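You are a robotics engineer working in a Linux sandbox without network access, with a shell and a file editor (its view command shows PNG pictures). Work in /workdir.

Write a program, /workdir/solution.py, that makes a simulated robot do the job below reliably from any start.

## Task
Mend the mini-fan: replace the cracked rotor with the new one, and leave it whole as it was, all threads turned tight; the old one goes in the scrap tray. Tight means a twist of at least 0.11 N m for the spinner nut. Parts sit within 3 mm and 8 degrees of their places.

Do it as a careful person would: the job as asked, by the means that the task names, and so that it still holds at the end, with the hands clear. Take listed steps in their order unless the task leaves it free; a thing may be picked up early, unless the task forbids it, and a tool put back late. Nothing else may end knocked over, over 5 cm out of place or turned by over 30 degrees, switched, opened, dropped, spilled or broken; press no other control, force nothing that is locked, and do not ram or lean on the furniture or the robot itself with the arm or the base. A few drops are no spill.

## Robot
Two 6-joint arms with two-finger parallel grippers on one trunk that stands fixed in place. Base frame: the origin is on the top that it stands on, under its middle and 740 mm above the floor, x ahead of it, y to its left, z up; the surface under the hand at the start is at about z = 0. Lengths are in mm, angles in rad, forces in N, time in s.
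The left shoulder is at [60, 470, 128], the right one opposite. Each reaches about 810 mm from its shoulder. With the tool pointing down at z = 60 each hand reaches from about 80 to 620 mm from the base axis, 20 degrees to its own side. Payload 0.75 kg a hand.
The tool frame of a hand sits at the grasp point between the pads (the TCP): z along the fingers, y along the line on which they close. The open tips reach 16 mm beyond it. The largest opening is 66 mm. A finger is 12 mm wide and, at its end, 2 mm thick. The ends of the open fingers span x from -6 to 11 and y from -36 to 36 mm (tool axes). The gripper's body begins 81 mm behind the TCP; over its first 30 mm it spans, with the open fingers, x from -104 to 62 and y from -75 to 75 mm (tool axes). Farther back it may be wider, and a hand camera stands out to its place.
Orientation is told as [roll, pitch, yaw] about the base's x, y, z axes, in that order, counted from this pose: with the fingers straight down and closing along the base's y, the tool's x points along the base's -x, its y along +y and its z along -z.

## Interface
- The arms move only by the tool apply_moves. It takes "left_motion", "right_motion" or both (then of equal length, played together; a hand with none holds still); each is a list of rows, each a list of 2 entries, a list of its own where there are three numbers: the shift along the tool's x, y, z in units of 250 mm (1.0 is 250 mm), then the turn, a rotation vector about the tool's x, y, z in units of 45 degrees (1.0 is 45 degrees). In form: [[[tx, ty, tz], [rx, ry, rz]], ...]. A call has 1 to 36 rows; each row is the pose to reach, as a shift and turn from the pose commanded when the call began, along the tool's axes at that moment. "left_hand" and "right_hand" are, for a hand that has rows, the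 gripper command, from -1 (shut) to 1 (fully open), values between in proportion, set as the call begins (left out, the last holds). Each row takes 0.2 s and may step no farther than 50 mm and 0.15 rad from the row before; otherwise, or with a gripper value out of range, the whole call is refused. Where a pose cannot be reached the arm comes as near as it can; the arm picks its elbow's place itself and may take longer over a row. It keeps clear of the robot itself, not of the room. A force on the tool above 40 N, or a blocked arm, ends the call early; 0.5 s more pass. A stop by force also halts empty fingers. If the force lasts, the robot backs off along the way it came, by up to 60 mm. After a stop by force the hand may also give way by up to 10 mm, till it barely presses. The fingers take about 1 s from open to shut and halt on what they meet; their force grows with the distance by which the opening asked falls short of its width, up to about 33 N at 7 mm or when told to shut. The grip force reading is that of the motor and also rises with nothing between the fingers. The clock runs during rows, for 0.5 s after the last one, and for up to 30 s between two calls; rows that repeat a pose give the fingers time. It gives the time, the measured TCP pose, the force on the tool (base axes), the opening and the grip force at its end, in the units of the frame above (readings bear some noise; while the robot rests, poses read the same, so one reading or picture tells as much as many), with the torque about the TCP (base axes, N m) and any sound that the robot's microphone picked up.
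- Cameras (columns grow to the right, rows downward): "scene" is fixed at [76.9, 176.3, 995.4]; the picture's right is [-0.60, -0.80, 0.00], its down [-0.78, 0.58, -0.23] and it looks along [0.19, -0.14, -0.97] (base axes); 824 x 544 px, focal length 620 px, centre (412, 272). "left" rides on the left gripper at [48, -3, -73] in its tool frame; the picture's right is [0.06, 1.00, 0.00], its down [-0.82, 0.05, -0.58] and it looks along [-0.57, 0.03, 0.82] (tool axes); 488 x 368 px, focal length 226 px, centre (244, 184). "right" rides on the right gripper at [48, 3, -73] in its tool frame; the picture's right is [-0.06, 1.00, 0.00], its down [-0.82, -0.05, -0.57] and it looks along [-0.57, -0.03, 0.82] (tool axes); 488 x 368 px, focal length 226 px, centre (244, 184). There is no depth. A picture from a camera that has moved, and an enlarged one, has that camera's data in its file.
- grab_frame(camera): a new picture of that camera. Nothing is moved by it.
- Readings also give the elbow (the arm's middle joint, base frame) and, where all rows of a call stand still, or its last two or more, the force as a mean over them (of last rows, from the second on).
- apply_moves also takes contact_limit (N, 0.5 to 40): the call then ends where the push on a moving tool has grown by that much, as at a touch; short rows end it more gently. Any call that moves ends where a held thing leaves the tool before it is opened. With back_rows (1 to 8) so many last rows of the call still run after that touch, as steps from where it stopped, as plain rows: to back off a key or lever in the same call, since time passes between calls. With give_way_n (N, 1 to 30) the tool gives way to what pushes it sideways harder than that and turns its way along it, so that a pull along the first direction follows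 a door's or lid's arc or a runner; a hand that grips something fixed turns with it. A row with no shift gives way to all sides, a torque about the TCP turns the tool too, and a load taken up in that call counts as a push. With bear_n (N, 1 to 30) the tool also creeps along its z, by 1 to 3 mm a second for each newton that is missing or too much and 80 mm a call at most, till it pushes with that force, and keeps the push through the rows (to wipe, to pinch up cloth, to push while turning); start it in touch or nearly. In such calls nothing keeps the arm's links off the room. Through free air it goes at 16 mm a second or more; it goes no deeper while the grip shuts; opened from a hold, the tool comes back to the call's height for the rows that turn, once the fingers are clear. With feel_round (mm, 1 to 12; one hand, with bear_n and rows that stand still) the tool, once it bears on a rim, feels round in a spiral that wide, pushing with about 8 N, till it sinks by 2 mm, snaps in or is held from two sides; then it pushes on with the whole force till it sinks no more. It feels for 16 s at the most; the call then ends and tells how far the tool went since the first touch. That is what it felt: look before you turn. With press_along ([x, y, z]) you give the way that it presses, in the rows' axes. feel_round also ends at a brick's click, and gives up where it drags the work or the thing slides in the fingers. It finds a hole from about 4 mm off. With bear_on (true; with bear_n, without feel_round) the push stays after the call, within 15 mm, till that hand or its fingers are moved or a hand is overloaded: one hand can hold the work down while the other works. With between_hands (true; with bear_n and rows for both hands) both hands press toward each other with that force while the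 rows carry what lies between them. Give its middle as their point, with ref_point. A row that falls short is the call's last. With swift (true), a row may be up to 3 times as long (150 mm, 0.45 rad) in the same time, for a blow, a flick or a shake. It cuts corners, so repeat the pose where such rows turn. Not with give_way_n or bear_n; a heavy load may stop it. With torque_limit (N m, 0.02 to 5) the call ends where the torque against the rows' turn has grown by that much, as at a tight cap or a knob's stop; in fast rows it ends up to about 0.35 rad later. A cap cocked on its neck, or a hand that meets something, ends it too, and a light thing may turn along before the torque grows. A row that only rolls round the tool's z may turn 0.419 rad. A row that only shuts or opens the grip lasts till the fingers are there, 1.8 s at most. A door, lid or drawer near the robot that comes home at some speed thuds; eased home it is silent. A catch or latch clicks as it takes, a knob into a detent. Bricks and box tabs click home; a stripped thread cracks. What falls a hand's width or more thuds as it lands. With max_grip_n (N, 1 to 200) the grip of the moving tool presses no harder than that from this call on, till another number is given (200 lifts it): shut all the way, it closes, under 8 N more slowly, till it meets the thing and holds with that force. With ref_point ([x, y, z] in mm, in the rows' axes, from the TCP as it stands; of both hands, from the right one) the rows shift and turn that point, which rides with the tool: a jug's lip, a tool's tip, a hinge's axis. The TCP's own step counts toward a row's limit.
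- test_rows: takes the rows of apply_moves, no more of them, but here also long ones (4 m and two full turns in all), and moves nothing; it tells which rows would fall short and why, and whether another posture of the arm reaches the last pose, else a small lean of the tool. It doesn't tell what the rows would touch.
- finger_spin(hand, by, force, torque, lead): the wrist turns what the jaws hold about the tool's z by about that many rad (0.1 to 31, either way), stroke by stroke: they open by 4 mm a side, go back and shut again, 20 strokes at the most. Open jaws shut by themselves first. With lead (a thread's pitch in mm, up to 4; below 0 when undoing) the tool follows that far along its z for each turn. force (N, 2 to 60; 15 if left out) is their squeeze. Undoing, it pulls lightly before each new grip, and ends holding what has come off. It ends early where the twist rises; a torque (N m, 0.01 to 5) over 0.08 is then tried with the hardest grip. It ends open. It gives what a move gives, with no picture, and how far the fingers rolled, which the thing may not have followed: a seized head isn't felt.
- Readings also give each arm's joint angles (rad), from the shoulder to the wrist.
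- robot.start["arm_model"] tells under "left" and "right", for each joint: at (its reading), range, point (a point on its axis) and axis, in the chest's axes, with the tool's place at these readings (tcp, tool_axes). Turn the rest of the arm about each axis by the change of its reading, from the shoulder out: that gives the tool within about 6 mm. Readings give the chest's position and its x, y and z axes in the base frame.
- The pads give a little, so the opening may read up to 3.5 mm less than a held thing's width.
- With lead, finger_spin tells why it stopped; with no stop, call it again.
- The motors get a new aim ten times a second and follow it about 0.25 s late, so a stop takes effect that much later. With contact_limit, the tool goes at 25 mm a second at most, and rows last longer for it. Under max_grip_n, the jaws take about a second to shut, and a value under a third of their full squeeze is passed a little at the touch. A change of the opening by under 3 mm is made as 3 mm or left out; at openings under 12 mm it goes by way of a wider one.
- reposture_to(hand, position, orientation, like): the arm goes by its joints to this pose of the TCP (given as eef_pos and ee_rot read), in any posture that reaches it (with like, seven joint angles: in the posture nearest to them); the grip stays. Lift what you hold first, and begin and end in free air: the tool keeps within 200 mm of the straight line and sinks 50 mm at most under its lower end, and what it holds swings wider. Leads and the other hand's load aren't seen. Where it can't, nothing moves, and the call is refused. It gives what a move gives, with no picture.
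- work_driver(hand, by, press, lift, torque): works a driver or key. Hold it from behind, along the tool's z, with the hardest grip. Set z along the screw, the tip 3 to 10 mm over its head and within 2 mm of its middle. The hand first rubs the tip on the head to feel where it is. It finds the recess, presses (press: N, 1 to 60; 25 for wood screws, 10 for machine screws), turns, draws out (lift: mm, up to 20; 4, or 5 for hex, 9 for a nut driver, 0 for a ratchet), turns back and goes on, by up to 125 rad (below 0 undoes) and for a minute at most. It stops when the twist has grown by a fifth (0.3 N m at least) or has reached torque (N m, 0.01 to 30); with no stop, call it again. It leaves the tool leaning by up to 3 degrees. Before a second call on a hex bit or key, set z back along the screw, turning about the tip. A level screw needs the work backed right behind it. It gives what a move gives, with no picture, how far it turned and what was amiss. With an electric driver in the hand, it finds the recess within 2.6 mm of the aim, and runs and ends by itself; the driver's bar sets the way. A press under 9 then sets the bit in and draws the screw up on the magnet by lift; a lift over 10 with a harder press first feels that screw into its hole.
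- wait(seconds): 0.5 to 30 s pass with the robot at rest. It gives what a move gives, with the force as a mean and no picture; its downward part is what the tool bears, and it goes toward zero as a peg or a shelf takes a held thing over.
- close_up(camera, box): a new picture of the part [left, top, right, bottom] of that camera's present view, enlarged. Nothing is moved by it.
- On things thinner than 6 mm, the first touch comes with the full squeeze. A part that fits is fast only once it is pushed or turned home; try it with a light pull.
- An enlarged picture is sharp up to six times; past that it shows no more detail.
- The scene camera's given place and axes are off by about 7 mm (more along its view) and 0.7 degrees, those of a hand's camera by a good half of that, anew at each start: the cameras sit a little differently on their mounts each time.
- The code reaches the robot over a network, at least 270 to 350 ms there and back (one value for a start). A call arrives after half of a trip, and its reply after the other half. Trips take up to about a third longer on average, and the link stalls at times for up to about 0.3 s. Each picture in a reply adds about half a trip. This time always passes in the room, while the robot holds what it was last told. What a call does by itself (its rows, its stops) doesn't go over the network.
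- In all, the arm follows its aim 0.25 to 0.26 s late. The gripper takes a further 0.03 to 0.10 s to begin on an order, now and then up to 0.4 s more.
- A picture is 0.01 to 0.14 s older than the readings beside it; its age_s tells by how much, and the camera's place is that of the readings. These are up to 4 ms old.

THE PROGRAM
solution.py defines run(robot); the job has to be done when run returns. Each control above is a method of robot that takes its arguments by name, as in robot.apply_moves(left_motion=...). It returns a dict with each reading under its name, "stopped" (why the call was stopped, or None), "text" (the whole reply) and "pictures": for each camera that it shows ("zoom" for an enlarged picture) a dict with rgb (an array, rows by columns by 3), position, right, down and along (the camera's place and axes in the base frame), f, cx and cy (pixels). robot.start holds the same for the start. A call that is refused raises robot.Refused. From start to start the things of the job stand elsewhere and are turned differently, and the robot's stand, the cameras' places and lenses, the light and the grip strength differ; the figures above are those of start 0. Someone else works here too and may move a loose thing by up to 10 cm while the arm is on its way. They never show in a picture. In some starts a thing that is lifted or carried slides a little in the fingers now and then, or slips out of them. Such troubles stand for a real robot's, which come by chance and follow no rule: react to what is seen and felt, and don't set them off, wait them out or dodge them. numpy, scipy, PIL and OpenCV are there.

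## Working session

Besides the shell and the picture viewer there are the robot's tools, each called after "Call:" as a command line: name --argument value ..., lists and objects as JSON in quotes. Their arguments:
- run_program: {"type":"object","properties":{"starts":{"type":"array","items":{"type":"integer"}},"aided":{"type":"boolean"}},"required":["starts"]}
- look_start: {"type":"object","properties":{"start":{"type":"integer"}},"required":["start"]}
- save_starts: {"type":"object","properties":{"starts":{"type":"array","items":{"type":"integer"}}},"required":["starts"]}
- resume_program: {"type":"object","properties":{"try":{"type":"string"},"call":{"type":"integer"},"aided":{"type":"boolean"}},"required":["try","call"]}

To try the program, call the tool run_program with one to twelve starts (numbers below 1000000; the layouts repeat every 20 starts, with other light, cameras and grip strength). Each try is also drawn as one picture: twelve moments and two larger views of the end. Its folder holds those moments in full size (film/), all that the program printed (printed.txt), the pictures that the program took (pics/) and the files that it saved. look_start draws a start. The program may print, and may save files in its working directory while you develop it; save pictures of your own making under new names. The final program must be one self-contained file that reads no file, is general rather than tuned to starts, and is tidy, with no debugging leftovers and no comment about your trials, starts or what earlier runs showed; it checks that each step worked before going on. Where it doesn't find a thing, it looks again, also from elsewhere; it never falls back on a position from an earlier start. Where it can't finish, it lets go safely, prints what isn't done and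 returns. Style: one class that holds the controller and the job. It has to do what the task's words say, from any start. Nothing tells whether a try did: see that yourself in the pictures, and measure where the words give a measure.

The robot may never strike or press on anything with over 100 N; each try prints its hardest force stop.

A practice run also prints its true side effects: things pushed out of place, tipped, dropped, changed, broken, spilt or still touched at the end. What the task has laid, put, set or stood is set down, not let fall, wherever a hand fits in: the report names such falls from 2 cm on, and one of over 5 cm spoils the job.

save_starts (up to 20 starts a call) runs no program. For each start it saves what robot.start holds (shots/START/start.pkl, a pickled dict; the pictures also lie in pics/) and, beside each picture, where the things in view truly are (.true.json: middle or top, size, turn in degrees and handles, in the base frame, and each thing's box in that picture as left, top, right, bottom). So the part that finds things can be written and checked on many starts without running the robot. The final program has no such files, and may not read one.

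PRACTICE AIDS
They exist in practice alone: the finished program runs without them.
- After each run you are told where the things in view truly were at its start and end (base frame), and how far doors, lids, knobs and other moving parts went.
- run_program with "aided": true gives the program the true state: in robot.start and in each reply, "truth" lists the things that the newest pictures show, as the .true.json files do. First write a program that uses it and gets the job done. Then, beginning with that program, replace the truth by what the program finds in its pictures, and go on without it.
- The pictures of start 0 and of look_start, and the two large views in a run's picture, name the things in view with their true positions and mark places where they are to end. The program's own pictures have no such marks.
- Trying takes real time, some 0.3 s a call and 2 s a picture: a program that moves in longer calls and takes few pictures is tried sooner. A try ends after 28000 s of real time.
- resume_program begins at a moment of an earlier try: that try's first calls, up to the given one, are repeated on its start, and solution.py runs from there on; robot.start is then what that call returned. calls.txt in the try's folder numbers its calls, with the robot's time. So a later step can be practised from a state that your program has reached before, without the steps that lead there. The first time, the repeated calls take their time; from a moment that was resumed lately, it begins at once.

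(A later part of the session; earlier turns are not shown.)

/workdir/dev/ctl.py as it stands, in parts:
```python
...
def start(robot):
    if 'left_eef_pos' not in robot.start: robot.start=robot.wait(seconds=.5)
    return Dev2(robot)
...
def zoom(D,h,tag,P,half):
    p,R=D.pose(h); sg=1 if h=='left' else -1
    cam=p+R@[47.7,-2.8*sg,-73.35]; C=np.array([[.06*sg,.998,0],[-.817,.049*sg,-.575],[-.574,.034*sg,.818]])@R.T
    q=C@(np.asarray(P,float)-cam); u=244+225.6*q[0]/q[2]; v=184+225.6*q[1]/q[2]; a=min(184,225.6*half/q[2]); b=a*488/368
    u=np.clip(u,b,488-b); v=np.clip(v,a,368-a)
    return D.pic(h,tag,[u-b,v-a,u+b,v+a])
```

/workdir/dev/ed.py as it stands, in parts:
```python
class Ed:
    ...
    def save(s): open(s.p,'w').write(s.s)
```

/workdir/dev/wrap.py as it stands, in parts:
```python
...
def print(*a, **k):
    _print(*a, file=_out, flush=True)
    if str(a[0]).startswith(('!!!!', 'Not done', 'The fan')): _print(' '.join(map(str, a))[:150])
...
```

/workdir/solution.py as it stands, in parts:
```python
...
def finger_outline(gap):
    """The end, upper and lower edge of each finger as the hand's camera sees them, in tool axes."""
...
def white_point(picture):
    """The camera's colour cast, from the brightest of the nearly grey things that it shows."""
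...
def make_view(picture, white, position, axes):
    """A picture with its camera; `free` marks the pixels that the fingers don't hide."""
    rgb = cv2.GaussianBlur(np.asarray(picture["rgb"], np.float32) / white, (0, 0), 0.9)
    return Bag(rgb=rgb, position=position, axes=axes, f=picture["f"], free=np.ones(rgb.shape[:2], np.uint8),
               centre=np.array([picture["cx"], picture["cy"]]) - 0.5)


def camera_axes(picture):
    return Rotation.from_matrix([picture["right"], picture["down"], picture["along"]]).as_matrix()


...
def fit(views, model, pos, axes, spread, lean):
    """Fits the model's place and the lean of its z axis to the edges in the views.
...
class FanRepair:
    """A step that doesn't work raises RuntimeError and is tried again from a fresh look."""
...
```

Call:
run_program --starts '[2072,3173,4274,5375,6476,7577,8678,9779,10880,11984,13089,14196]' --aided false

```text
start 2072: the program ran to its end; ended at 628 s after 332 calls; force stops 0; side effects: none; picture: runs/039_start2072/film.png
truly, at the start (base frame, mm): new rotor middle [378.0, 257.0, 20.0], turned -104.0 degrees; brass collar middle [355.0, 40.0, 92.0], turned -90.0 degrees; spinner nut middle [355.0, 40.0, 104.0], turned -90.0 degrees; fan guard middle [355.0, 40.0, 110.0], turned -90.0 degrees; cracked rotor middle [358.0, 40.0, 76.0], turned -90.0 degrees; scrap tray top [355.0, -225.0, 12.0], turned -90.0 degrees; mini-fan middle [355.0, 40.0, 57.0], turned -90.0 degrees; brown project board middle [355.0, 30.0, 11.0], turned -90.0 degrees; scrap tray middle [355.0, -225.0, 22.0], turned -90.0 degrees; leaflet middle [620.0, 29.0, 133.0], turned -89.0 degrees
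truly, at the end (base frame, mm): new rotor middle [358.0, 42.0, 76.0], turned -105.0 degrees; fan guard middle [355.0, 43.0, 110.0], turned -86.0 degrees; cracked rotor middle [356.0, -215.0, 24.0], turned -84.0 degrees; scrap tray top [356.0, -223.0, 12.0], turned -90.0 degrees; scrap tray middle [356.0, -223.0, 22.0], turned -90.0 degrees; mini-fan middle [355.0, 43.0, 57.0], turned -91.0 degrees; brown project board middle [356.0, 32.0, 11.0], turned -90.0 degrees; teal t-shirt middle [358.0, 623.0, 44.0], its own corners (two of the hem, then the upper outer ends) [[350.0, 717.0, 4.0], [377.0, 613.0, 2.0], [229.0, 704.0, 12.0], [417.0, 692.0, 1.0]], the middle of its top edge [326.0, 513.0, 4.0], 12% lying open
The fan is mended, and the cracked rotor lies in the scrap tray.

start 3173: the program ran to its end; ended at 627 s after 333 calls; force stops 0; side effects: none; picture: runs/039_start3173/film.png
truly, at the start (base frame, mm): new rotor middle [360.0, 269.0, 20.0], turned 120.0 degrees; brass collar middle [355.0, 40.0, 92.0], turned -90.0 degrees; spinner nut middle [355.0, 40.0, 104.0], turned -90.0 degrees; fan guard middle [355.0, 40.0, 110.0], turned -90.0 degrees; cracked rotor middle [358.0, 40.0, 76.0], turned -90.0 degrees; scrap tray top [355.0, -225.0, 12.0], turned -90.0 degrees; mini-fan middle [355.0, 40.0, 57.0], turned -90.0 degrees; scrap tray middle [355.0, -225.0, 22.0], turned -90.0 degrees; brown project board middle [355.0, 30.0, 11.0], turned -90.0 degrees; leaflet middle [618.0, 47.0, 133.0], turned -89.0 degrees
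truly, at the end (base frame, mm): new rotor middle [348.0, 33.0, 76.0], turned 120.0 degrees; spinner nut middle [352.0, 34.0, 104.0], turned 27.0 degrees; fan guard middle [352.0, 34.0, 110.0], turned -89.0 degrees; cracked rotor middle [346.0, -215.0, 24.0], turned -90.0 degrees; scrap tray top [355.0, -224.0, 12.0], turned -90.0 degrees; scrap tray middle [355.0, -224.0, 22.0], turned -90.0 degrees; mini-fan middle [352.0, 34.0, 57.0], turned -84.0 degrees; brown project board middle [355.0, 31.0, 11.0], turned -90.0 degrees; teal t-shirt middle [358.0, 623.0, 44.0], its own corners (two of the hem, then the upper outer ends) [[350.0, 717.0, 4.0], [377.0, 613.0, 2.0], [229.0, 704.0, 12.0], [417.0, 692.0, 1.0]], the middle of its top edge [326.0, 513.0, 4.0], 12% lying open
The fan is mended, and the cracked rotor lies in the scrap tray.

start 4274: the program ran to its end; ended at 630 s after 344 calls; force stops 0; side effects: none; picture: runs/039_start4274/film.png
truly, at the start (base frame, mm): new rotor middle [362.0, 270.0, 20.0], turned 12.0 degrees; brass collar middle [355.0, 40.0, 92.0], turned -90.0 degrees; spinner nut middle [355.0, 40.0, 104.0], turned -90.0 degrees; fan guard middle [355.0, 40.0, 110.0], turned -90.0 degrees; cracked rotor middle [358.0, 40.0, 76.0], turned -90.0 degrees; scrap tray top [355.0, -225.0, 12.0], turned -90.0 degrees; scrap tray middle [355.0, -225.0, 22.0], turned -90.0 degrees; mini-fan middle [355.0, 40.0, 57.0], turned -90.0 degrees; brown project board middle [355.0, 30.0, 11.0], turned -90.0 degrees; leaflet middle [615.0, 30.0, 133.0], turned -90.0 degrees
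truly, at the end (base frame, mm): new rotor middle [351.0, 42.0, 76.0], turned 11.0 degrees; spinner nut middle [351.0, 38.0, 104.0], turned 177.0 degrees; fan guard middle [351.0, 38.0, 110.0], turned -85.0 degrees; cracked rotor middle [349.0, -219.0, 24.0], turned -84.0 degrees; scrap tray top [356.0, -224.0, 12.0], turned -90.0 degrees; scrap tray middle [356.0, -224.0, 22.0], turned -90.0 degrees; mini-fan middle [351.0, 38.0, 57.0], turned -84.0 degrees; brown project board middle [355.0, 31.0, 11.0], turned -90.0 degrees; teal t-shirt middle [357.0, 623.0, 44.0], its own corners (two of the hem, then the upper outer ends) [[349.0, 717.0, 4.0], [376.0, 613.0, 2.0], [229.0, 704.0, 12.0], [417.0, 692.0, 1.0]], the middle of its top edge [326.0, 513.0, 4.0], 12% lying open
The fan is mended, and the cracked rotor lies in the scrap tray.

start 5375: the program ran to its end; ended at 640 s after 337 calls; force stops 0; side effects: none; picture: runs/039_start5375/film.png
truly, at the start (base frame, mm): new rotor middle [323.0, 231.0, 20.0], turned 158.0 degrees; brass collar middle [355.0, 40.0, 92.0], turned -90.0 degrees; spinner nut middle [355.0, 40.0, 104.0], turned -90.0 degrees; fan guard middle [355.0, 40.0, 110.0], turned -90.0 degrees; cracked rotor middle [358.0, 40.0, 76.0], turned -90.0 degrees; scrap tray top [355.0, -225.0, 12.0], turned -90.0 degrees; mini-fan middle [355.0, 40.0, 57.0], turned -90.0 degrees; scrap tray middle [355.0, -225.0, 22.0], turned -90.0 degrees; brown project board middle [355.0, 30.0, 11.0], turned -90.0 degrees; leaflet middle [622.0, 32.0, 133.0], turned -90.0 degrees
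truly, at the end (base frame, mm): new rotor middle [354.0, 35.0, 76.0], turned 158.0 degrees; fan guard middle [356.0, 38.0, 110.0], turned -86.0 degrees; cracked rotor middle [354.0, -220.0, 24.0], turned -87.0 degrees; scrap tray top [355.0, -223.0, 12.0], turned -90.0 degrees; scrap tray middle [355.0, -223.0, 22.0], turned -90.0 degrees; mini-fan middle [356.0, 38.0, 57.0], turned -87.0 degrees; brown project board middle [355.0, 32.0, 11.0], turned -90.0 degrees; teal t-shirt middle [357.0, 623.0, 44.0], its own corners (two of the hem, then the upper outer ends) [[349.0, 717.0, 4.0], [376.0, 613.0, 2.0], [229.0, 704.0, 12.0], [417.0, 692.0, 1.0]], the middle of its top edge [326.0, 513.0, 4.0], 12% lying open
The fan is mended, and the cracked rotor lies in the scrap tray.

start 6476: the program ran to its end; ended at 659 s after 343 calls; force stops 0; side effects: none; picture: runs/039_start6476/film.png
truly, at the start (base frame, mm): new rotor middle [363.0, 233.0, 20.0], turned 60.0 degrees; brass collar middle [355.0, -60.0, 92.0], turned -90.0 degrees; spinner nut middle [355.0, -60.0, 104.0], turned -90.0 degrees; fan guard middle [355.0, -60.0, 110.0], turned -90.0 degrees; cracked rotor middle [358.0, -60.0, 76.0], turned -90.0 degrees; scrap tray top [355.0, -325.0, 12.0], turned -90.0 degrees; scrap tray middle [355.0, -325.0, 22.0], turned -90.0 degrees; mini-fan middle [355.0, -60.0, 57.0], turned -90.0 degrees; brown project board middle [355.0, -70.0, 11.0], turned -90.0 degrees; leaflet middle [622.0, -75.0, 133.0], turned -90.0 degrees
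truly, at the end (base frame, mm): new rotor middle [349.0, -58.0, 76.0], turned 62.0 degrees; brass collar middle [352.0, -59.0, 92.0], turned -88.0 degrees; spinner nut middle [352.0, -60.0, 104.0], turned 142.0 degrees; fan guard middle [352.0, -60.0, 110.0], turned -91.0 degrees; cracked rotor middle [359.0, -327.0, 24.0], turned -90.0 degrees; scrap tray top [356.0, -326.0, 12.0], turned -90.0 degrees; scrap tray middle [356.0, -326.0, 22.0], turned -90.0 degrees; mini-fan middle [352.0, -60.0, 57.0], turned -93.0 degrees; teal t-shirt middle [357.0, 523.0, 44.0], its own corners (two of the hem, then the upper outer ends) [[349.0, 617.0, 4.0], [376.0, 513.0, 2.0], [229.0, 604.0, 12.0], [417.0, 592.0, 1.0]], the middle of its top edge [326.0, 413.0, 4.0], 12% lying open; brown project board middle [356.0, -71.0, 11.0], turned -90.0 degrees
survey: the right camera doesn't show the fingers
The fan is mended, and the cracked rotor lies in the scrap tray.

start 7577: the program ran to its end; ended at 644 s after 343 calls; force stops 0; side effects: none; picture: runs/039_start7577/film.png
truly, at the start (base frame, mm): new rotor middle [347.0, 209.0, 20.0], turned -177.0 degrees; brass collar middle [355.0, 40.0, 92.0], turned -90.0 degrees; spinner nut middle [355.0, 40.0, 104.0], turned -90.0 degrees; fan guard middle [355.0, 40.0, 110.0], turned -90.0 degrees; cracked rotor middle [358.0, 40.0, 76.0], turned -90.0 degrees; scrap tray top [355.0, -225.0, 12.0], turned -90.0 degrees; mini-fan middle [355.0, 40.0, 57.0], turned -90.0 degrees; scrap tray middle [355.0, -225.0, 22.0], turned -90.0 degrees; brown project board middle [355.0, 30.0, 11.0], turned -90.0 degrees; leaflet middle [615.0, 30.0, 133.0], turned -90.0 degrees
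truly, at the end (base frame, mm): new rotor middle [356.0, 36.0, 76.0], turned -177.0 degrees; fan guard middle [356.0, 40.0, 110.0], turned -88.0 degrees; cracked rotor middle [367.0, -221.0, 24.0], turned -84.0 degrees; scrap tray top [356.0, -223.0, 12.0], turned -90.0 degrees; scrap tray middle [356.0, -223.0, 22.0], turned -90.0 degrees; mini-fan middle [356.0, 40.0, 57.0], turned -90.0 degrees; brown project board middle [356.0, 32.0, 11.0], turned -90.0 degrees; teal t-shirt middle [358.0, 623.0, 44.0], its own corners (two of the hem, then the upper outer ends) [[350.0, 717.0, 4.0], [377.0, 613.0, 2.0], [229.0, 704.0, 12.0], [417.0, 692.0, 1.0]], the middle of its top edge [326.0, 513.0, 4.0], 12% lying open
The fan is mended, and the cracked rotor lies in the scrap tray.

start 8678: the program ran to its end; ended at 670 s after 364 calls; force stops 0; side effects: none; picture: runs/039_start8678/film.png
truly, at the start (base frame, mm): new rotor middle [511.0, 439.0, 18.0], turned -16.0 degrees; brass collar middle [355.0, 140.0, 92.0], turned -90.0 degrees; spinner nut middle [355.0, 140.0, 104.0], turned -90.0 degrees; fan guard middle [355.0, 140.0, 110.0], turned -90.0 degrees; cracked rotor middle [358.0, 140.0, 76.0], turned -90.0 degrees; scrap tray top [355.0, -125.0, 12.0], turned -90.0 degrees; mini-fan middle [355.0, 140.0, 57.0], turned -90.0 degrees; brown project board middle [355.0, 130.0, 11.0], turned -90.0 degrees; scrap tray middle [355.0, -125.0, 22.0], turned -90.0 degrees; teal t-shirt middle [358.0, 723.0, 44.0], its own corners (two of the hem, then the upper outer ends) [[350.0, 817.0, 4.0], [377.0, 713.0, 2.0], [229.0, 804.0, 12.0], [417.0, 792.0, 1.0]], the middle of its top edge [326.0, 613.0, 4.0], 12% lying open; leaflet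 middle [615.0, 130.0, 133.0], turned -90.0 degrees
truly, at the end (base frame, mm): new rotor middle [361.0, 142.0, 76.0], turned 2.0 degrees; spinner nut middle [361.0, 139.0, 104.0], turned 175.0 degrees; fan guard middle [361.0, 139.0, 110.0], turned -83.0 degrees; cracked rotor middle [362.0, -130.0, 24.0], turned -88.0 degrees; mini-fan middle [361.0, 139.0, 57.0], turned -92.0 degrees; brown project board middle [356.0, 132.0, 11.0], turned -90.0 degrees; scrap tray middle [356.0, -123.0, 22.0], turned -90.0 degrees
The fan is mended, and the cracked rotor lies in the scrap tray.

start 9779: the program ran to its end; ended at 615 s after 346 calls; force stops 0; side effects: none; picture: runs/039_start9779/film.png
truly, at the start (base frame, mm): new rotor middle [340.0, 266.0, 20.0], turned 83.0 degrees; brass collar middle [355.0, 40.0, 92.0], turned -90.0 degrees; spinner nut middle [355.0, 40.0, 104.0], turned -90.0 degrees; fan guard middle [355.0, 40.0, 110.0], turned -90.0 degrees; cracked rotor middle [358.0, 40.0, 76.0], turned -90.0 degrees; scrap tray top [355.0, -225.0, 12.0], turned -90.0 degrees; scrap tray middle [355.0, -225.0, 22.0], turned -90.0 degrees; mini-fan middle [355.0, 40.0, 57.0], turned -90.0 degrees; brown project board middle [355.0, 30.0, 11.0], turned -90.0 degrees; leaflet middle [617.0, 46.0, 133.0], turned -89.0 degrees
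truly, at the end (base frame, mm): new rotor middle [346.0, 40.0, 76.0], turned 84.0 degrees; fan guard middle [349.0, 39.0, 110.0], turned -90.0 degrees; cracked rotor middle [358.0, -218.0, 24.0], turned -84.0 degrees; scrap tray top [355.0, -224.0, 12.0], turned -90.0 degrees; scrap tray middle [355.0, -224.0, 22.0], turned -90.0 degrees; mini-fan middle [349.0, 39.0, 57.0], turned -86.0 degrees; brown project board middle [355.0, 31.0, 11.0], turned -90.0 degrees; teal t-shirt middle [357.0, 623.0, 44.0], its own corners (two of the hem, then the upper outer ends) [[349.0, 717.0, 4.0], [376.0, 613.0, 2.0], [229.0, 704.0, 12.0], [417.0, 692.0, 1.0]], the middle of its top edge [326.0, 513.0, 4.0], 12% lying open
The fan is mended, and the cracked rotor lies in the scrap tray.

start 10880: the program ran to its end; ended at 661 s after 343 calls; force stops 0; side effects: none; picture: runs/039_start10880/film.png
truly, at the start (base frame, mm): new rotor middle [308.0, 278.0, 20.0], turned 173.0 degrees; brass collar middle [355.0, 90.0, 92.0], turned -90.0 degrees; spinner nut middle [355.0, 90.0, 104.0], turned -90.0 degrees; fan guard middle [355.0, 90.0, 110.0], turned -90.0 degrees; cracked rotor middle [358.0, 90.0, 76.0], turned -90.0 degrees; scrap tray top [355.0, -175.0, 12.0], turned -90.0 degrees; mini-fan middle [355.0, 90.0, 57.0], turned -90.0 degrees; scrap tray middle [355.0, -175.0, 22.0], turned -90.0 degrees; brown project board middle [355.0, 80.0, 11.0], turned -90.0 degrees; leaflet middle [615.0, 80.0, 133.0], turned -90.0 degrees; teal t-shirt middle [358.0, 673.0, 44.0], its own corners (two of the hem, then the upper outer ends) [[350.0, 767.0, 4.0], [377.0, 663.0, 2.0], [229.0, 754.0, 12.0], [417.0, 742.0, 1.0]], the middle of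 its top edge [326.0, 563.0, 4.0], 12% lying open
truly, at the end (base frame, mm): new rotor middle [358.0, 85.0, 76.0], turned 174.0 degrees; fan guard middle [358.0, 89.0, 110.0], turned -90.0 degrees; cracked rotor middle [340.0, -170.0, 24.0], turned -90.0 degrees; scrap tray top [356.0, -173.0, 12.0], turned -90.0 degrees; scrap tray middle [356.0, -173.0, 22.0], turned -90.0 degrees; mini-fan middle [358.0, 89.0, 57.0], turned -90.0 degrees; brown project board middle [356.0, 82.0, 11.0], turned -90.0 degrees
The fan is mended, and the cracked rotor lies in the scrap tray.

start 11984: the program ran to its end; ended at 671 s after 347 calls; force stops 0; side effects: none; picture: runs/039_start11984/film.png
truly, at the start (base frame, mm): new rotor middle [400.0, 211.0, 20.0], turned -84.0 degrees; brass collar middle [355.0, -10.0, 92.0], turned -90.0 degrees; spinner nut middle [355.0, -10.0, 104.0], turned -90.0 degrees; fan guard middle [355.0, -10.0, 110.0], turned -90.0 degrees; cracked rotor middle [358.0, -10.0, 76.0], turned -90.0 degrees; scrap tray top [355.0, -275.0, 12.0], turned -90.0 degrees; mini-fan middle [355.0, -10.0, 57.0], turned -90.0 degrees; scrap tray middle [355.0, -275.0, 22.0], turned -90.0 degrees; brown project board middle [355.0, -20.0, 11.0], turned -90.0 degrees; leaflet middle [615.0, -20.0, 133.0], turned -90.0 degrees
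truly, at the end (base frame, mm): new rotor middle [356.0, -6.0, 76.0], turned -83.0 degrees; brass collar middle [352.0, -7.0, 92.0], turned -94.0 degrees; spinner nut middle [352.0, -6.0, 104.0], turned -130.0 degrees; fan guard middle [352.0, -6.0, 110.0], turned -92.0 degrees; cracked rotor middle [356.0, -276.0, 24.0], turned -92.0 degrees; scrap tray top [355.0, -276.0, 12.0], turned -90.0 degrees; scrap tray middle [355.0, -276.0, 22.0], turned -90.0 degrees; teal t-shirt middle [358.0, 573.0, 44.0], its own corners (two of the hem, then the upper outer ends) [[350.0, 667.0, 4.0], [377.0, 563.0, 2.0], [229.0, 654.0, 12.0], [417.0, 642.0, 1.0]], the middle of its top edge [326.0, 463.0, 4.0], 12% lying open; mini-fan middle [352.0, -6.0, 57.0], turned -95.0 degrees; brown project board middle [356.0, -21.0, 11.0], turned -90.0 degrees
The fan is mended, and the cracked rotor lies in the scrap tray.

start 13089: the program ran to its end; ended at 631 s after 343 calls; force stops 0; side effects: none; picture: runs/039_start13089/film.png
truly, at the start (base frame, mm): new rotor middle [333.0, 249.0, 20.0], turned -46.0 degrees; spinner nut middle [305.0, -10.0, 104.0], turned -90.0 degrees; fan guard middle [305.0, -10.0, 110.0], turned -90.0 degrees; cracked rotor middle [308.0, -10.0, 76.0], turned -90.0 degrees; scrap tray top [305.0, -275.0, 12.0], turned -90.0 degrees; mini-fan middle [305.0, -10.0, 57.0], turned -90.0 degrees; brown project board middle [305.0, -20.0, 11.0], turned -90.0 degrees; scrap tray middle [305.0, -275.0, 22.0], turned -90.0 degrees; leaflet middle [567.0, -37.0, 133.0], turned -89.0 degrees
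truly, at the end (base frame, mm): new rotor middle [307.0, -5.0, 76.0], turned -46.0 degrees; spinner nut middle [304.0, -7.0, 104.0], turned 164.0 degrees; fan guard middle [304.0, -7.0, 110.0], turned -91.0 degrees; cracked rotor middle [308.0, -275.0, 24.0], turned -93.0 degrees; scrap tray top [306.0, -277.0, 12.0], turned -90.0 degrees; scrap tray middle [306.0, -277.0, 22.0], turned -90.0 degrees; teal t-shirt middle [307.0, 573.0, 44.0], its own corners (two of the hem, then the upper outer ends) [[299.0, 667.0, 4.0], [326.0, 563.0, 2.0], [179.0, 654.0, 12.0], [367.0, 642.0, 1.0]], the middle of its top edge [276.0, 463.0, 4.0], 12% lying open; mini-fan middle [304.0, -7.0, 57.0], turned -92.0 degrees; brown project board middle [306.0, -21.0, 11.0], turned -90.0 degrees
The fan is mended, and the cracked rotor lies in the scrap tray.

start 14196: the program ran to its end; ended at 643 s after 333 calls; force stops 0; side effects: none; picture: runs/039_start14196/film.png
truly, at the start (base frame, mm): new rotor middle [363.0, 233.0, 20.0], turned 60.0 degrees; brass collar middle [355.0, -60.0, 92.0], turned -90.0 degrees; spinner nut middle [355.0, -60.0, 104.0], turned -90.0 degrees; fan guard middle [355.0, -60.0, 110.0], turned -90.0 degrees; cracked rotor middle [358.0, -60.0, 76.0], turned -90.0 degrees; scrap tray top [355.0, -325.0, 12.0], turned -90.0 degrees; scrap tray middle [355.0, -325.0, 22.0], turned -90.0 degrees; mini-fan middle [355.0, -60.0, 57.0], turned -90.0 degrees; brown project board middle [355.0, -70.0, 11.0], turned -90.0 degrees; leaflet middle [622.0, -76.0, 133.0], turned -90.0 degrees
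truly, at the end (base frame, mm): new rotor middle [350.0, -56.0, 76.0], turned 60.0 degrees; brass collar middle [353.0, -58.0, 92.0], turned -111.0 degrees; spinner nut middle [353.0, -58.0, 104.0], turned 142.0 degrees; fan guard middle [353.0, -58.0, 110.0], turned -91.0 degrees; cracked rotor middle [359.0, -328.0, 24.0], turned -86.0 degrees; scrap tray top [356.0, -327.0, 12.0], turned -90.0 degrees; scrap tray middle [356.0, -327.0, 22.0], turned -90.0 degrees; mini-fan middle [353.0, -58.0, 57.0], turned -93.0 degrees; teal t-shirt middle [358.0, 523.0, 44.0], its own corners (two of the hem, then the upper outer ends) [[350.0, 617.0, 4.0], [377.0, 513.0, 2.0], [229.0, 604.0, 12.0], [417.0, 592.0, 1.0]], the middle of its top edge [326.0, 413.0, 4.0], 12% lying open; brown project board middle [356.0, -72.0, 11.0], turned -90.0 degrees
The fan is mended, and the cracked rotor lies in the scrap tray.
```

```bash
cd /workdir && ls runs/039_start6476/pics | grep png | head -24 | tr '\n' ' '; python3 - <<'EOF'
import glob,os
from PIL import Image, ImageDraw
p=sorted(glob.glob('/workdir/runs/039_start6476/pics/*zoom.png'))[:9]
s=Image.new('RGB',(1464,3*368))
for i,f in enumerate(p):
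    im=Image.open(f).convert('RGB').resize((488,368)); ImageDraw.Draw(im).text((4,4),os.path.basename(f),fill='yellow'); s.paste(im,(488*(i%3),368*(i//3)))
s.save('/tmp/v.png')
EOF
```

```text
000_left.png 000_right.png 000_scene.png 002_zoom.png 005_zoom.png 007_zoom.png 010_zoom.png 013_zoom.png 017_zoom.png 020_zoom.png 022_zoom.png 025_left.png 029_right.png 033_right.png 035_right.png 038_right.png 042_scene.png 044_left.png 048_right.png 051_scene.png 055_left.png 058_zoom.png 066_zoom.png 078_zoom.png 
```

View /tmp/v.png

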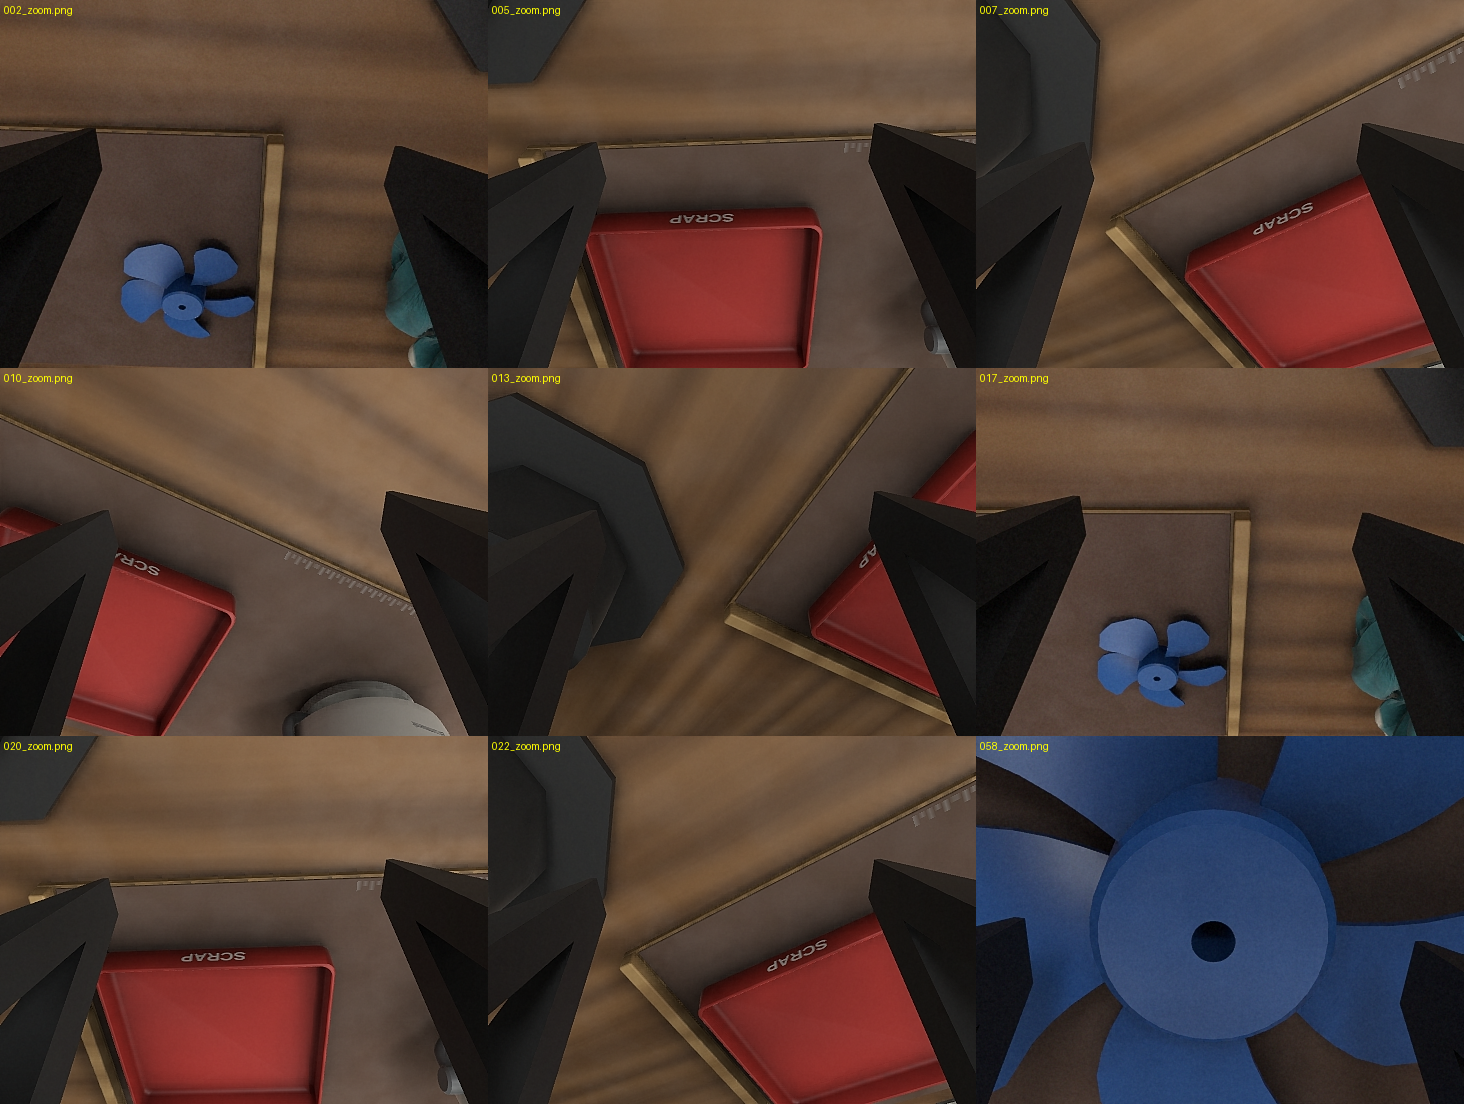

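View /workdir/runs/039_start8678/film.png

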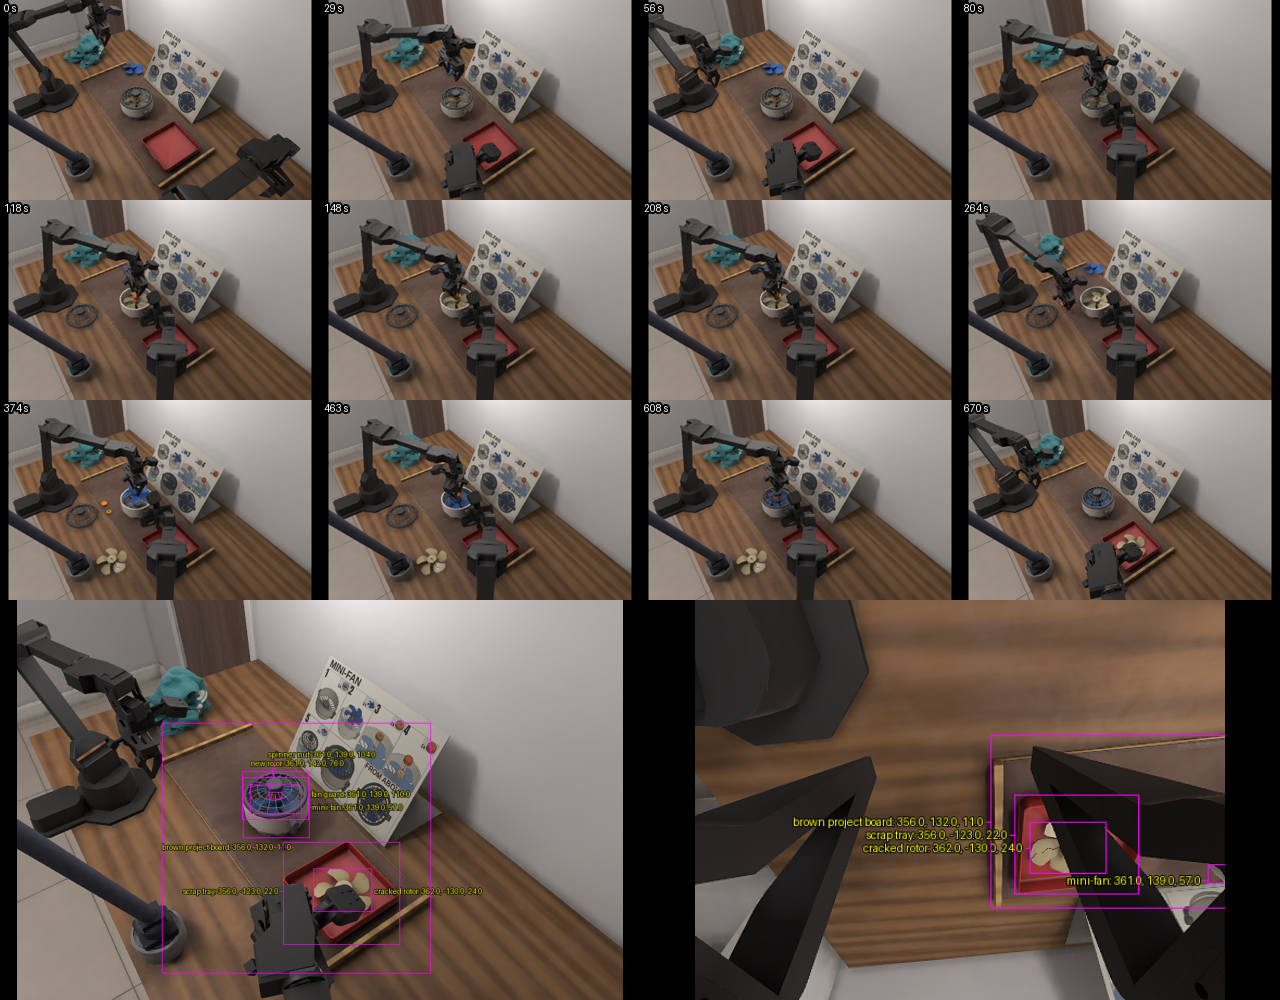

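Call:
save_starts --starts '[6476]'

```text
shots/6476: start.pkl, pics/000_scene.true.json, pics/000_right.true.json, pics/000_left.true.json
```

```bash
cd /workdir && cat runs/039_start6476/pics/005_zoom.json; echo; cat runs/039_start6476/pics/000_right.json; echo; ls dev; grep -h "calib" runs/03[67]_*/log.txt | head -60 | cut -c1-160
```

```text
{"position": [79.0, -289.6, 276.3], "right": [0.0622, 0.9979, 0.0176], "down": [0.8075, -0.0607, 0.5867], "along": [0.5866, -0.0222, -0.8096], "f": 413.0, "cx": 242.2, "cy": 217.9, "age_s": 0.093}
{"position": [345.0, -271.7, 320.0], "right": [0.0576, 0.9983, -0.0041], "down": [0.8216, -0.0451, 0.5683], "along": [0.5672, -0.0361, -0.8228], "f": 225.6, "cx": 244.0, "cy": 184.0, "age_s": 0.111}
a1.py
a2.py
a3.py
a4.py
a5.py
b1.py
b2.py
b3.py
b4.py
b5.py
b6.py
b7.py
b8.py
base.py
build.py
colours.py
ctl.py
e1.py
e10.py
e11.py
e12.py
e13.py
e2.py
e3.py
e4.py
e5.py
e6.py
e7.py
e8.py
e9.py
ed.py
events.py
fit.py
kin.py
l.sh
lag.py
lib.py
mk.sh
nutsheet.py
p.sh
s.sh
sh.py
sh2.py
show.py
src_017
t1.py
t2.py
tight.py
vis.py
wrap.py
x1.py
x2.py
x3.py
x4.py
x5.py
x6.py
  1 l move<reach<calibrate p=[129.5 291.4 203.2] e=[-0.5  1.4  3.2] q6=1.21 F=[ 2.1 -1.8  1.3] Mz=-0.02 gap=66.1   
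  3 r move<reach<calibrate p=[ 128.5 -290.6  203.6] e=[-1.5 -0.6  3.6] q6=1.21 F=[2.1 2.3 1.9] Mz=0.02 gap=66.1   
  1 l move<reach<calibrate p=[129.  290.5 204. ] e=[-1.   0.5  4. ] q6=1.21 F=[ 1.1 -3.   2. ] Mz=0.02 gap=66.0   
  3 r move<reach<calibrate p=[ 128.7 -290.5  203.1] e=[-1.3 -0.5  3.1] q6=1.21 F=[2.8 2.8 1. ] Mz=-0.02 gap=66.0   
  1 l move<reach<calibrate p=[129.2 291.1 204.2] e=[-0.8  1.1  4.2] q6=1.20 F=[ 1.9 -2.9  1.4] Mz=0.02 gap=66.0   
  3 r move<reach<calibrate p=[ 128.5 -292.9  203.4] e=[-1.5 -2.9  3.4] q6=1.21 F=[1.8 3.1 1.4] Mz=0.05 gap=66.0   
  1 l move<reach<calibrate p=[129.2 290.6 203.5] e=[-0.8  0.6  3.5] q6=1.21 F=[ 1.2 -2.5  1.2] Mz=0.01 gap=66.0   
  3 r move<reach<calibrate p=[ 129.2 -292.1  204.5] e=[-0.8 -2.1  4.5] q6=1.21 F=[ 0.8  2.7 -0.1] Mz=0.04 gap=66.0   
  1 l move<reach<calibrate p=[127.5 289.  202.9] e=[-2.5 -1.   2.9] q6=1.22 F=[ 1.6 -3.3  1.7] Mz=0.01 gap=65.9   
  3 r move<reach<calibrate p=[ 130.5 -290.7  204.8] e=[ 0.5 -0.7  4.8] q6=1.21 F=[1.4 2.6 1.4] Mz=0.0 gap=65.9   
  1 l move<reach<calibrate p=[129.7 291.9 204.5] e=[-0.3  1.9  4.5] q6=1.21 F=[ 1.6 -2.6  1.5] Mz=-0.05 gap=66.0   
  3 r move<reach<calibrate p=[ 128.8 -291.3  202.8] e=[-1.2 -1.3  2.8] q6=1.21 F=[0.8 2.5 1.7] Mz=-0.02 gap=66.0   
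 38 l move<reach<calibrate p=[131.2 289.1 197.3] e=[ 1.2 -0.9 -2.7] q6=1.20 F=[0.2 0.8 0.8] Mz=0.04 gap=66.0   
 40 r move<reach<calibrate p=[ 130.7 -289.7  197. ] e=[ 0.7  0.3 -3. ] q6=1.20 F=[-0.6 -0.2  1.5] Mz=0.02 gap=66.0   
 75 l move<reach<calibrate p=[131.1 289.2 197.8] e=[ 1.1 -0.8 -2.2] q6=1.19 F=[0.3 0.8 0.9] Mz=-0.04 gap=66.0   
 77 r move<reach<calibrate p=[ 129.9 -290.5  196.8] e=[-0.1 -0.5 -3.2] q6=1.21 F=[-1.  -1.2 -0.9] Mz=0.03 gap=66.0   
112 l move<reach<calibrate p=[130.1 289.4 196.9] e=[ 0.1 -0.6 -3.1] q6=1.20 F=[0.4 0.  3. ] Mz=0.0 gap=66.0   
114 r move<reach<calibrate p=[ 130.6 -289.9  196.7] e=[ 0.6  0.1 -3.3] q6=1.20 F=[-0.8 -1.1 -1.9] Mz=-0.01 gap=66.0   
  1 l move<reach<calibrate p=[129.2 290.7 203.6] e=[-0.8  0.7  3.6] q6=1.21 F=[ 1.8 -3.4  1.2] Mz=0.0 gap=66.0   
  3 r move<reach<calibrate p=[ 129.8 -290.6  204.8] e=[-0.2 -0.6  4.8] q6=1.21 F=[1.1 1.6 0.5] Mz=0.01 gap=66.0   
  1 l move<reach<calibrate p=[130.1 289.5 197.9] e=[ 0.1 -0.5 -2.1] q6=1.22 F=[0.2 0.7 1.5] Mz=-0.05 gap=66.0   
  3 r move<reach<calibrate p=[ 127.9 -289.7  204.2] e=[-2.1  0.3  4.2] q6=1.21 F=[1.9 2.4 1. ] Mz=0.04 gap=66.0   
  1 l move<reach<calibrate p=[129.9 287.9 202.8] e=[-0.1 -2.1  2.8] q6=1.21 F=[ 2.3 -1.5  2.1] Mz=-0.02 gap=66.0   
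  3 r move<reach<calibrate p=[ 130.5 -290.6  203.7] e=[ 0.5 -0.6  3.7] q6=1.20 F=[1.8 3.4 1. ] Mz=0.0 gap=66.0   
  1 l move<reach<calibrate p=[129.6 291.6 204.2] e=[-0.4  1.6  4.2] q6=1.21 F=[ 0.8 -2.4  1.7] Mz=0.01 gap=66.0   
  3 r move<reach<calibrate p=[ 127.1 -290.8  203.7] e=[-2.9 -0.8  3.7] q6=1.22 F=[2.3 2.6 0. ] Mz=0.04 gap=66.0   
  1 l move<reach<calibrate p=[128.7 291.2 203.4] e=[-1.3  1.2  3.4] q6=1.21 F=[ 1.3 -3.   2.1] Mz=-0.01 gap=66.0   
  3 r move<reach<calibrate p=[ 129.8 -291.8  204. ] e=[-0.2 -1.8  4. ] q6=1.21 F=[1.9 3.6 1.6] Mz=0.04 gap=66.0   
  1 l move<reach<calibrate p=[128.2 291.5 204.3] e=[-1.8  1.5  4.3] q6=1.21 F=[ 2.2 -3.   1.9] Mz=-0.02 gap=66.1   
  3 r move<reach<calibrate p=[ 130.4 -291.8  203.5] e=[ 0.4 -1.8  3.5] q6=1.21 F=[ 1.3  2.3 -0.2] Mz=0.03 gap=66.1   
  5 r move<reach<calibrate p=[ 129.5 -290.6  197.1] e=[-0.5 -0.6 -2.9] q6=1.70 F=[-0.6 -0.6  1.8] Mz=0.0 gap=66.1   
  1 l move<reach<calibrate p=[129.5 292.1 204.6] e=[-0.5  2.1  4.6] q6=1.21 F=[ 1.6 -2.5  1.6] Mz=-0.05 gap=66.0   
  3 r move<reach<calibrate p=[ 129.3 -291.1  203.6] e=[-0.7 -1.1  3.6] q6=1.20 F=[1.8 1.5 2.4] Mz=0.01 gap=66.0   
  1 l move<reach<calibrate p=[131.3 290.4 204.1] e=[1.3 0.4 4.1] q6=1.21 F=[ 1.4 -3.5  2.2] Mz=0.01 gap=66.1   
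  3 r move<reach<calibrate p=[ 129.1 -291.1  205.7] e=[-0.9 -1.1  5.7] q6=1.21 F=[2.2 2.5 1.6] Mz=0.04 gap=66.1   
  1 l move<reach<calibrate p=[129.1 291.  204.2] e=[-0.9  1.   4.2] q6=1.21 F=[ 0.7 -2.7  1.9] Mz=-0.01 gap=65.9   
  3 r move<reach<calibrate p=[ 128.9 -291.1  204. ] e=[-1.1 -1.1  4. ] q6=1.21 F=[2.2 2.9 1.3] Mz=-0.02 gap=65.9   
  1 l move<reach<calibrate p=[129.9 291.3 204. ] e=[-0.1  1.3  4. ] q6=1.21 F=[ 0.8 -2.4  1.7] Mz=0.01 gap=66.0   
  3 r move<reach<calibrate p=[ 127.4 -291.3  204.4] e=[-2.6 -1.3  4.4] q6=1.21 F=[ 2.3  2.6 -0.1] Mz=0.04 gap=66.0   
  1 l move<reach<calibrate p=[128.7 291.8 205.1] e=[-1.3  1.8  5.1] q6=1.22 F=[ 2.3 -3.7  0.8] Mz=0.0 gap=66.0   
  3 r move<reach<calibrate p=[ 129.2 -290.5  203.4] e=[-0.8 -0.5  3.4] q6=1.21 F=[1.9 3.1 0.7] Mz=0.0 gap=66.0   
  1 l move<reach<calibrate p=[129.7 290.6 203.7] e=[-0.3  0.6  3.7] q6=1.20 F=[ 1.8 -1.3  2.7] Mz=0.0 gap=66.1   
  3 r move<reach<calibrate p=[ 129.4 -291.8  205.7] e=[-0.6 -1.8  5.7] q6=1.21 F=[1.3 2.3 1.8] Mz=0.03 gap=66.1   
  1 l move<reach<calibrate p=[129.8 290.9 203.7] e=[-0.2  0.9  3.7] q6=1.22 F=[ 1.3 -2.9  1.4] Mz=0.0 gap=66.0   
  3 r move<reach<calibrate p=[ 128.9 -291.1  204. ] e=[-1.1 -1.1  4. ] q6=1.21 F=[1.7 3.3 0.8] Mz=0.05 gap=66.0   
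  1 l move<reach<calibrate p=[127.4 291.7 204.3] e=[-2.6  1.7  4.3] q6=1.22 F=[ 1.  -2.4  0.3] Mz=-0.02 gap=66.1   
  3 r move<reach<calibrate p=[ 128.1 -291.7  203.6] e=[-1.9 -1.7  3.6] q6=1.21 F=[1.9 3.  0.9] Mz=0.02 gap=66.1   
  5 r move<reach<calibrate p=[ 131.9 -290.7  197.9] e=[ 1.9 -0.7 -2.1] q6=1.70 F=[-0.7 -1.7 -1.2] Mz=0.01 gap=66.1   
  1 l move<reach<calibrate p=[129.8 292.9 204.1] e=[-0.2  2.9  4.1] q6=1.21 F=[ 1.  -2.9  1.3] Mz=-0.04 gap=66.1   
  3 r move<reach<calibrate p=[ 130.1 -290.   203.8] e=[0.1 0.  3.8] q6=1.20 F=[0.9 2.9 1. ] Mz=0.02 gap=66.1   
  1 l move<reach<calibrate p=[128.1 291.2 203.4] e=[-1.9  1.2  3.4] q6=1.22 F=[ 1.6 -2.2  1.5] Mz=-0.02 gap=65.9   
  3 r move<reach<calibrate p=[ 128.  -291.8  204.6] e=[-2.  -1.8  4.6] q6=1.21 F=[1.2 2.2 1.5] Mz=0.02 gap=65.9   
  1 l move<reach<calibrate p=[129.5 290.8 204.6] e=[-0.5  0.8  4.6] q6=1.21 F=[ 1.6 -3.   1.7] Mz=-0.02 gap=66.0   
  3 r move<reach<calibrate p=[ 128.7 -291.1  203.6] e=[-1.3 -1.1  3.6] q6=1.21 F=[2.9 1.4 0.6] Mz=-0.01 gap=66.0   
  1 l move<reach<calibrate p=[129.  290.6 204. ] e=[-1.   0.6  4. ] q6=1.21 F=[ 1.3 -2.3  0.9] Mz=0.0 gap=65.9   
  3 r move<reach<calibrate p=[ 129.2 -290.9  203.8] e=[-0.8 -0.9  3.8] q6=1.21 F=[0.6 1.5 2.3] Mz=0.03 gap=65.9   
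```

```bash
cd /workdir && cat > dev/calib.py <<'EOF'
import sys,glob,os,json,pickle,importlib.util
import numpy as np, cv2
from PIL import Image
spec=importlib.util.spec_from_file_location('S',os.environ.get('SOL','/workdir/solution.py')); S=importlib.util.module_from_spec(spec); spec.loader.exec_module(S)
class R: pass
def load(p):
    d=json.load(open(p[:-4]+'.json')); d={k:(np.array(v) if isinstance(v,list) else v) for k,v in d.items()}; d['rgb']=np.array(Image.open(p).convert('RGB')); return d
r=R(); r.start=pickle.load(open('/workdir/shots/6476/start.pkl','rb')); J=S.FanRepair(r)
def view_of(p,run):
    pic=load(p); hand=J.left if pic['position'][1]>0 else J.right
    white=S.white_point(load(f'{run}/pics/000_{hand.name}.png'))
    axes=S.camera_axes(pic).T@hand.camera_axes; pos=pic['position']-axes@hand.camera_pos
    v=S.make_view(pic,white,pic['position'],hand.camera_axes@axes.T); v.tool,v.tool_axes=pos,axes
    return hand,v
def calib_pics(run):
    for p in sorted(glob.glob(run+'/pics/*zoom.png'))[:10]:
        d=json.load(open(p[:-4]+'.json'))
        if abs(d['position'][2]-275)<20 and abs(abs(d['position'][1])-290)<60: yield p
if __name__=='__main__':
  for run in sorted(glob.glob('/workdir/runs/'+sys.argv[1])):
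    out=[]
    for p in calib_pics(run):
        hand,v=view_of(p,run)
        f=S.fit([v],S.finger_outline(66),v.tool,v.tool_axes,6.5,0.003)
        out.append(f"{hand.name[0]} {f.score:.2f} {np.round(-v.tool_axes.T@(f.pos-v.tool),1)}")
    print(os.path.basename(run),' | '.join(out))
EOF
python3 dev/calib.py '03[6789]_*'
```

```text
036_start24 l 0.99 [-3.5 -0.2  6.5] | r 0.97 [-2.7  1.2  3.2]
036_start26 l 1.00 [ 3.2 -1.9 -5.2] | r 1.00 [-5.4 -4.2  6.1]
036_start27 l 0.98 [ 5.1  1.9 -1.1] | r 1.00 [ 0.7  0.1 -3. ]
036_start29 l 0.84 [ 2.  -1.6  3.3] | r 0.93 [-0.1  0.5  6. ]
036_start32 l 0.97 [ 0.3  4.2 -3.8] | r 1.00 [ 4.1 -0.3 -4.8]
036_start35 l 0.88 [-1.   4.4  4. ] | r 0.99 [-0.3 -1.5  3.4] | l 0.77 [-0.7  4.9  2.7] | r 1.00 [-0.3 -1.5  3.4] | l 0.83 [-1.3  4.5  3.4] | r 1.00 [-0.3 -1.5  3.4] | l 0.82 [-1.2  4.5  3.2] | r 0.99 [-0.3 -1.5  3.4]
036_start37 l 1.00 [-2.   2.8  7.2] | r 0.89 [-5.6 -0.3 10.4]
036_start38 l 0.82 [ 1.7  0.6 -3.7] | r 1.00 [-1.1 -1.8 -0.2]
036_start40 l 1.00 [ 0.1  0.9 -7.7] | r 1.00 [-3.1 -0.4 -3.1]
036_start43 l 0.99 [ 1.3 -1.2  0.9] | r 1.00 [ 0.  -1.4  0.8]
036_start45 l 0.97 [ 6.6 -4.3 -2.1] | r 0.96 [ 7.9 -1.  -1.7]
036_start46 l 1.00 [ 3.1  1.1 -0.9] | r 0.80 [-4.5 -3.3 -1.1] | r 0.83 [-4.5 -3.3 -1.3]
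037_start35 l 0.82 [-1.3  4.4  3.6] | r 1.00 [-0.3 -1.5  3.3]
037_start41 l 0.98 [ 3.2 -2.5  1.7] | r 0.98 [-5.9  1.6  0.3]
037_start42 l 1.00 [0.6 2.2 2.1] | r 0.97 [-1.2 -0.9  0.5]
037_start43 l 0.99 [ 1.3 -1.2  0.9] | r 1.00 [ 0.  -1.4  0.8]
037_start44 l 0.99 [-5.   1.1  4.5] | r 0.94 [-0.4 -1.9  4.3]
037_start47 l 0.97 [ 1.4 -0.6  1. ] | r 1.00 [-2.4  2.1  0.9]
037_start48 l 0.99 [4.7 1.4 0.4] | r 0.99 [-3.6 -2.1 10.5]
037_start49 l 1.00 [ 0.6 -4.9 -0.8] | r 0.81 [ 8.  -3.3 -1.2] | r 1.00 [ 8.  -3.3 -1.3]
037_start50 l 0.91 [-8.  -3.6 11.5] | r 1.00 [-0.6  0.6  5.7]
037_start52 l 1.00 [ 2.3 -2.5 -6.4] | r 1.00 [1.1 0.1 4. ]
037_start53 l 0.96 [-4.8  0.8  5.9] | r 0.99 [-0.7  1.7  4.2]
037_start56 l 1.00 [-0.8 -1.3 -0.1] | r 0.94 [-6.9  2.7  7.9]
038_start1069 l 0.87 [-5.2  1.6  4.7] | r 0.97 [-1.4  2.6 -5.5]
038_start1170 l 0.87 [-6.8 -0.7  5. ] | r 0.89 [-1.6 -5.1  5.6]
038_start1271 l 0.95 [-4.9 -1.4  6.9] | r 0.99 [-5.3 -1.5  8. ]
038_start160 l 0.96 [-0.5 -2.5  1.2] | r 1.00 [-5.5 -7.7  0.4]
038_start261 l 0.99 [ 1.8 -1.  -0.4] | r 0.98 [0.5 1.5 2.3]
038_start362 l 1.00 [-3.5 -2.4  4.6] | r 0.96 [-6.2  0.4  6.9]
038_start463 l 0.99 [ 1.1 -0.4 -3.1] | r 0.99 [-1.4  2.4 -1.6]
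038_start564 l 1.00 [ 3.6  2.  -1. ] | r 0.99 [-2.5  5.1  8.9]
038_start665 l 1.00 [ 0.4 -1.1 -0.6] | r 0.99 [-1.8  1.6  5.9]
038_start766 l 0.99 [ 4.9  2.9 -0.4] | r 0.99 [-0.7  7.4 -0.2]
038_start867 l 0.99 [ 2.  -1.7  0.2] | r 0.99 [2.2 1.6 1.7]
038_start968 l 1.00 [ 4.1 -0.1 -0.8] | r 0.87 [-1.2 -3.1  2.1]
039_start10880 l 0.99 [ 6.1 -0.  -4.5] | r 0.98 [ 1.7  0.1 -0.9]
039_start11984 l 1.00 [-2.   2.   2.4] | r 0.97 [-3.1  0.1  3.3]
039_start13089 l 1.00 [ 1.  -0.4 -3.4] | r 0.82 [-1.7  2.7 -1.9] | r 0.84 [-1.6  2.7 -2. ] | r 0.85 [-1.7  2.7 -1.9]
039_start14196 l 0.97 [-2.8 -5.9  2.9] | r 0.90 [-3.1 -2.3  4.3]
039_start2072 l 0.97 [ 2.  -2.  -1.4] | r 1.00 [-1.2 -0.6  4. ]
039_start3173 l 0.97 [ 4.4  2.8 -7.7] | r 1.00 [-2.7 -2.  -1. ]
039_start4274 l 0.98 [2.6 0.9 1.3] | r 0.98 [ 3.9  3.6 -3.9]
039_start5375 l 0.92 [-4.7 -2.7  7. ] | r 0.99 [ 1.2 -1.5  1.4]
039_start6476 l 0.99 [-2.1  0.3  5.2] | r 0.75 [ 0.2 -1.  -2.1] | r 0.69 [-0.  -1.1 -3. ] | r 0.70 [-0.  -1.1 -3. ] | r 0.63 [ 1.9 -2.5 -7.5] | l 0.98 [-2.1  0.3  5.2] | r 0.74 [ 0.2 -1.  -2.1] | r 0.82 [-0.1 -1.1 -2.5]
039_start7577 l 0.99 [-0.6 -0.7 -1.2] | r 0.98 [1.5 2.7 2.5]
039_start8678 l 1.00 [-3.5  3.1  6.3] | r 0.99 [ 0.7  3.6 -2.5]
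039_start9779 l 1.00 [-0.5  1.2  6.3] | r 0.98 [-2.6 -5.3  4.1]
```

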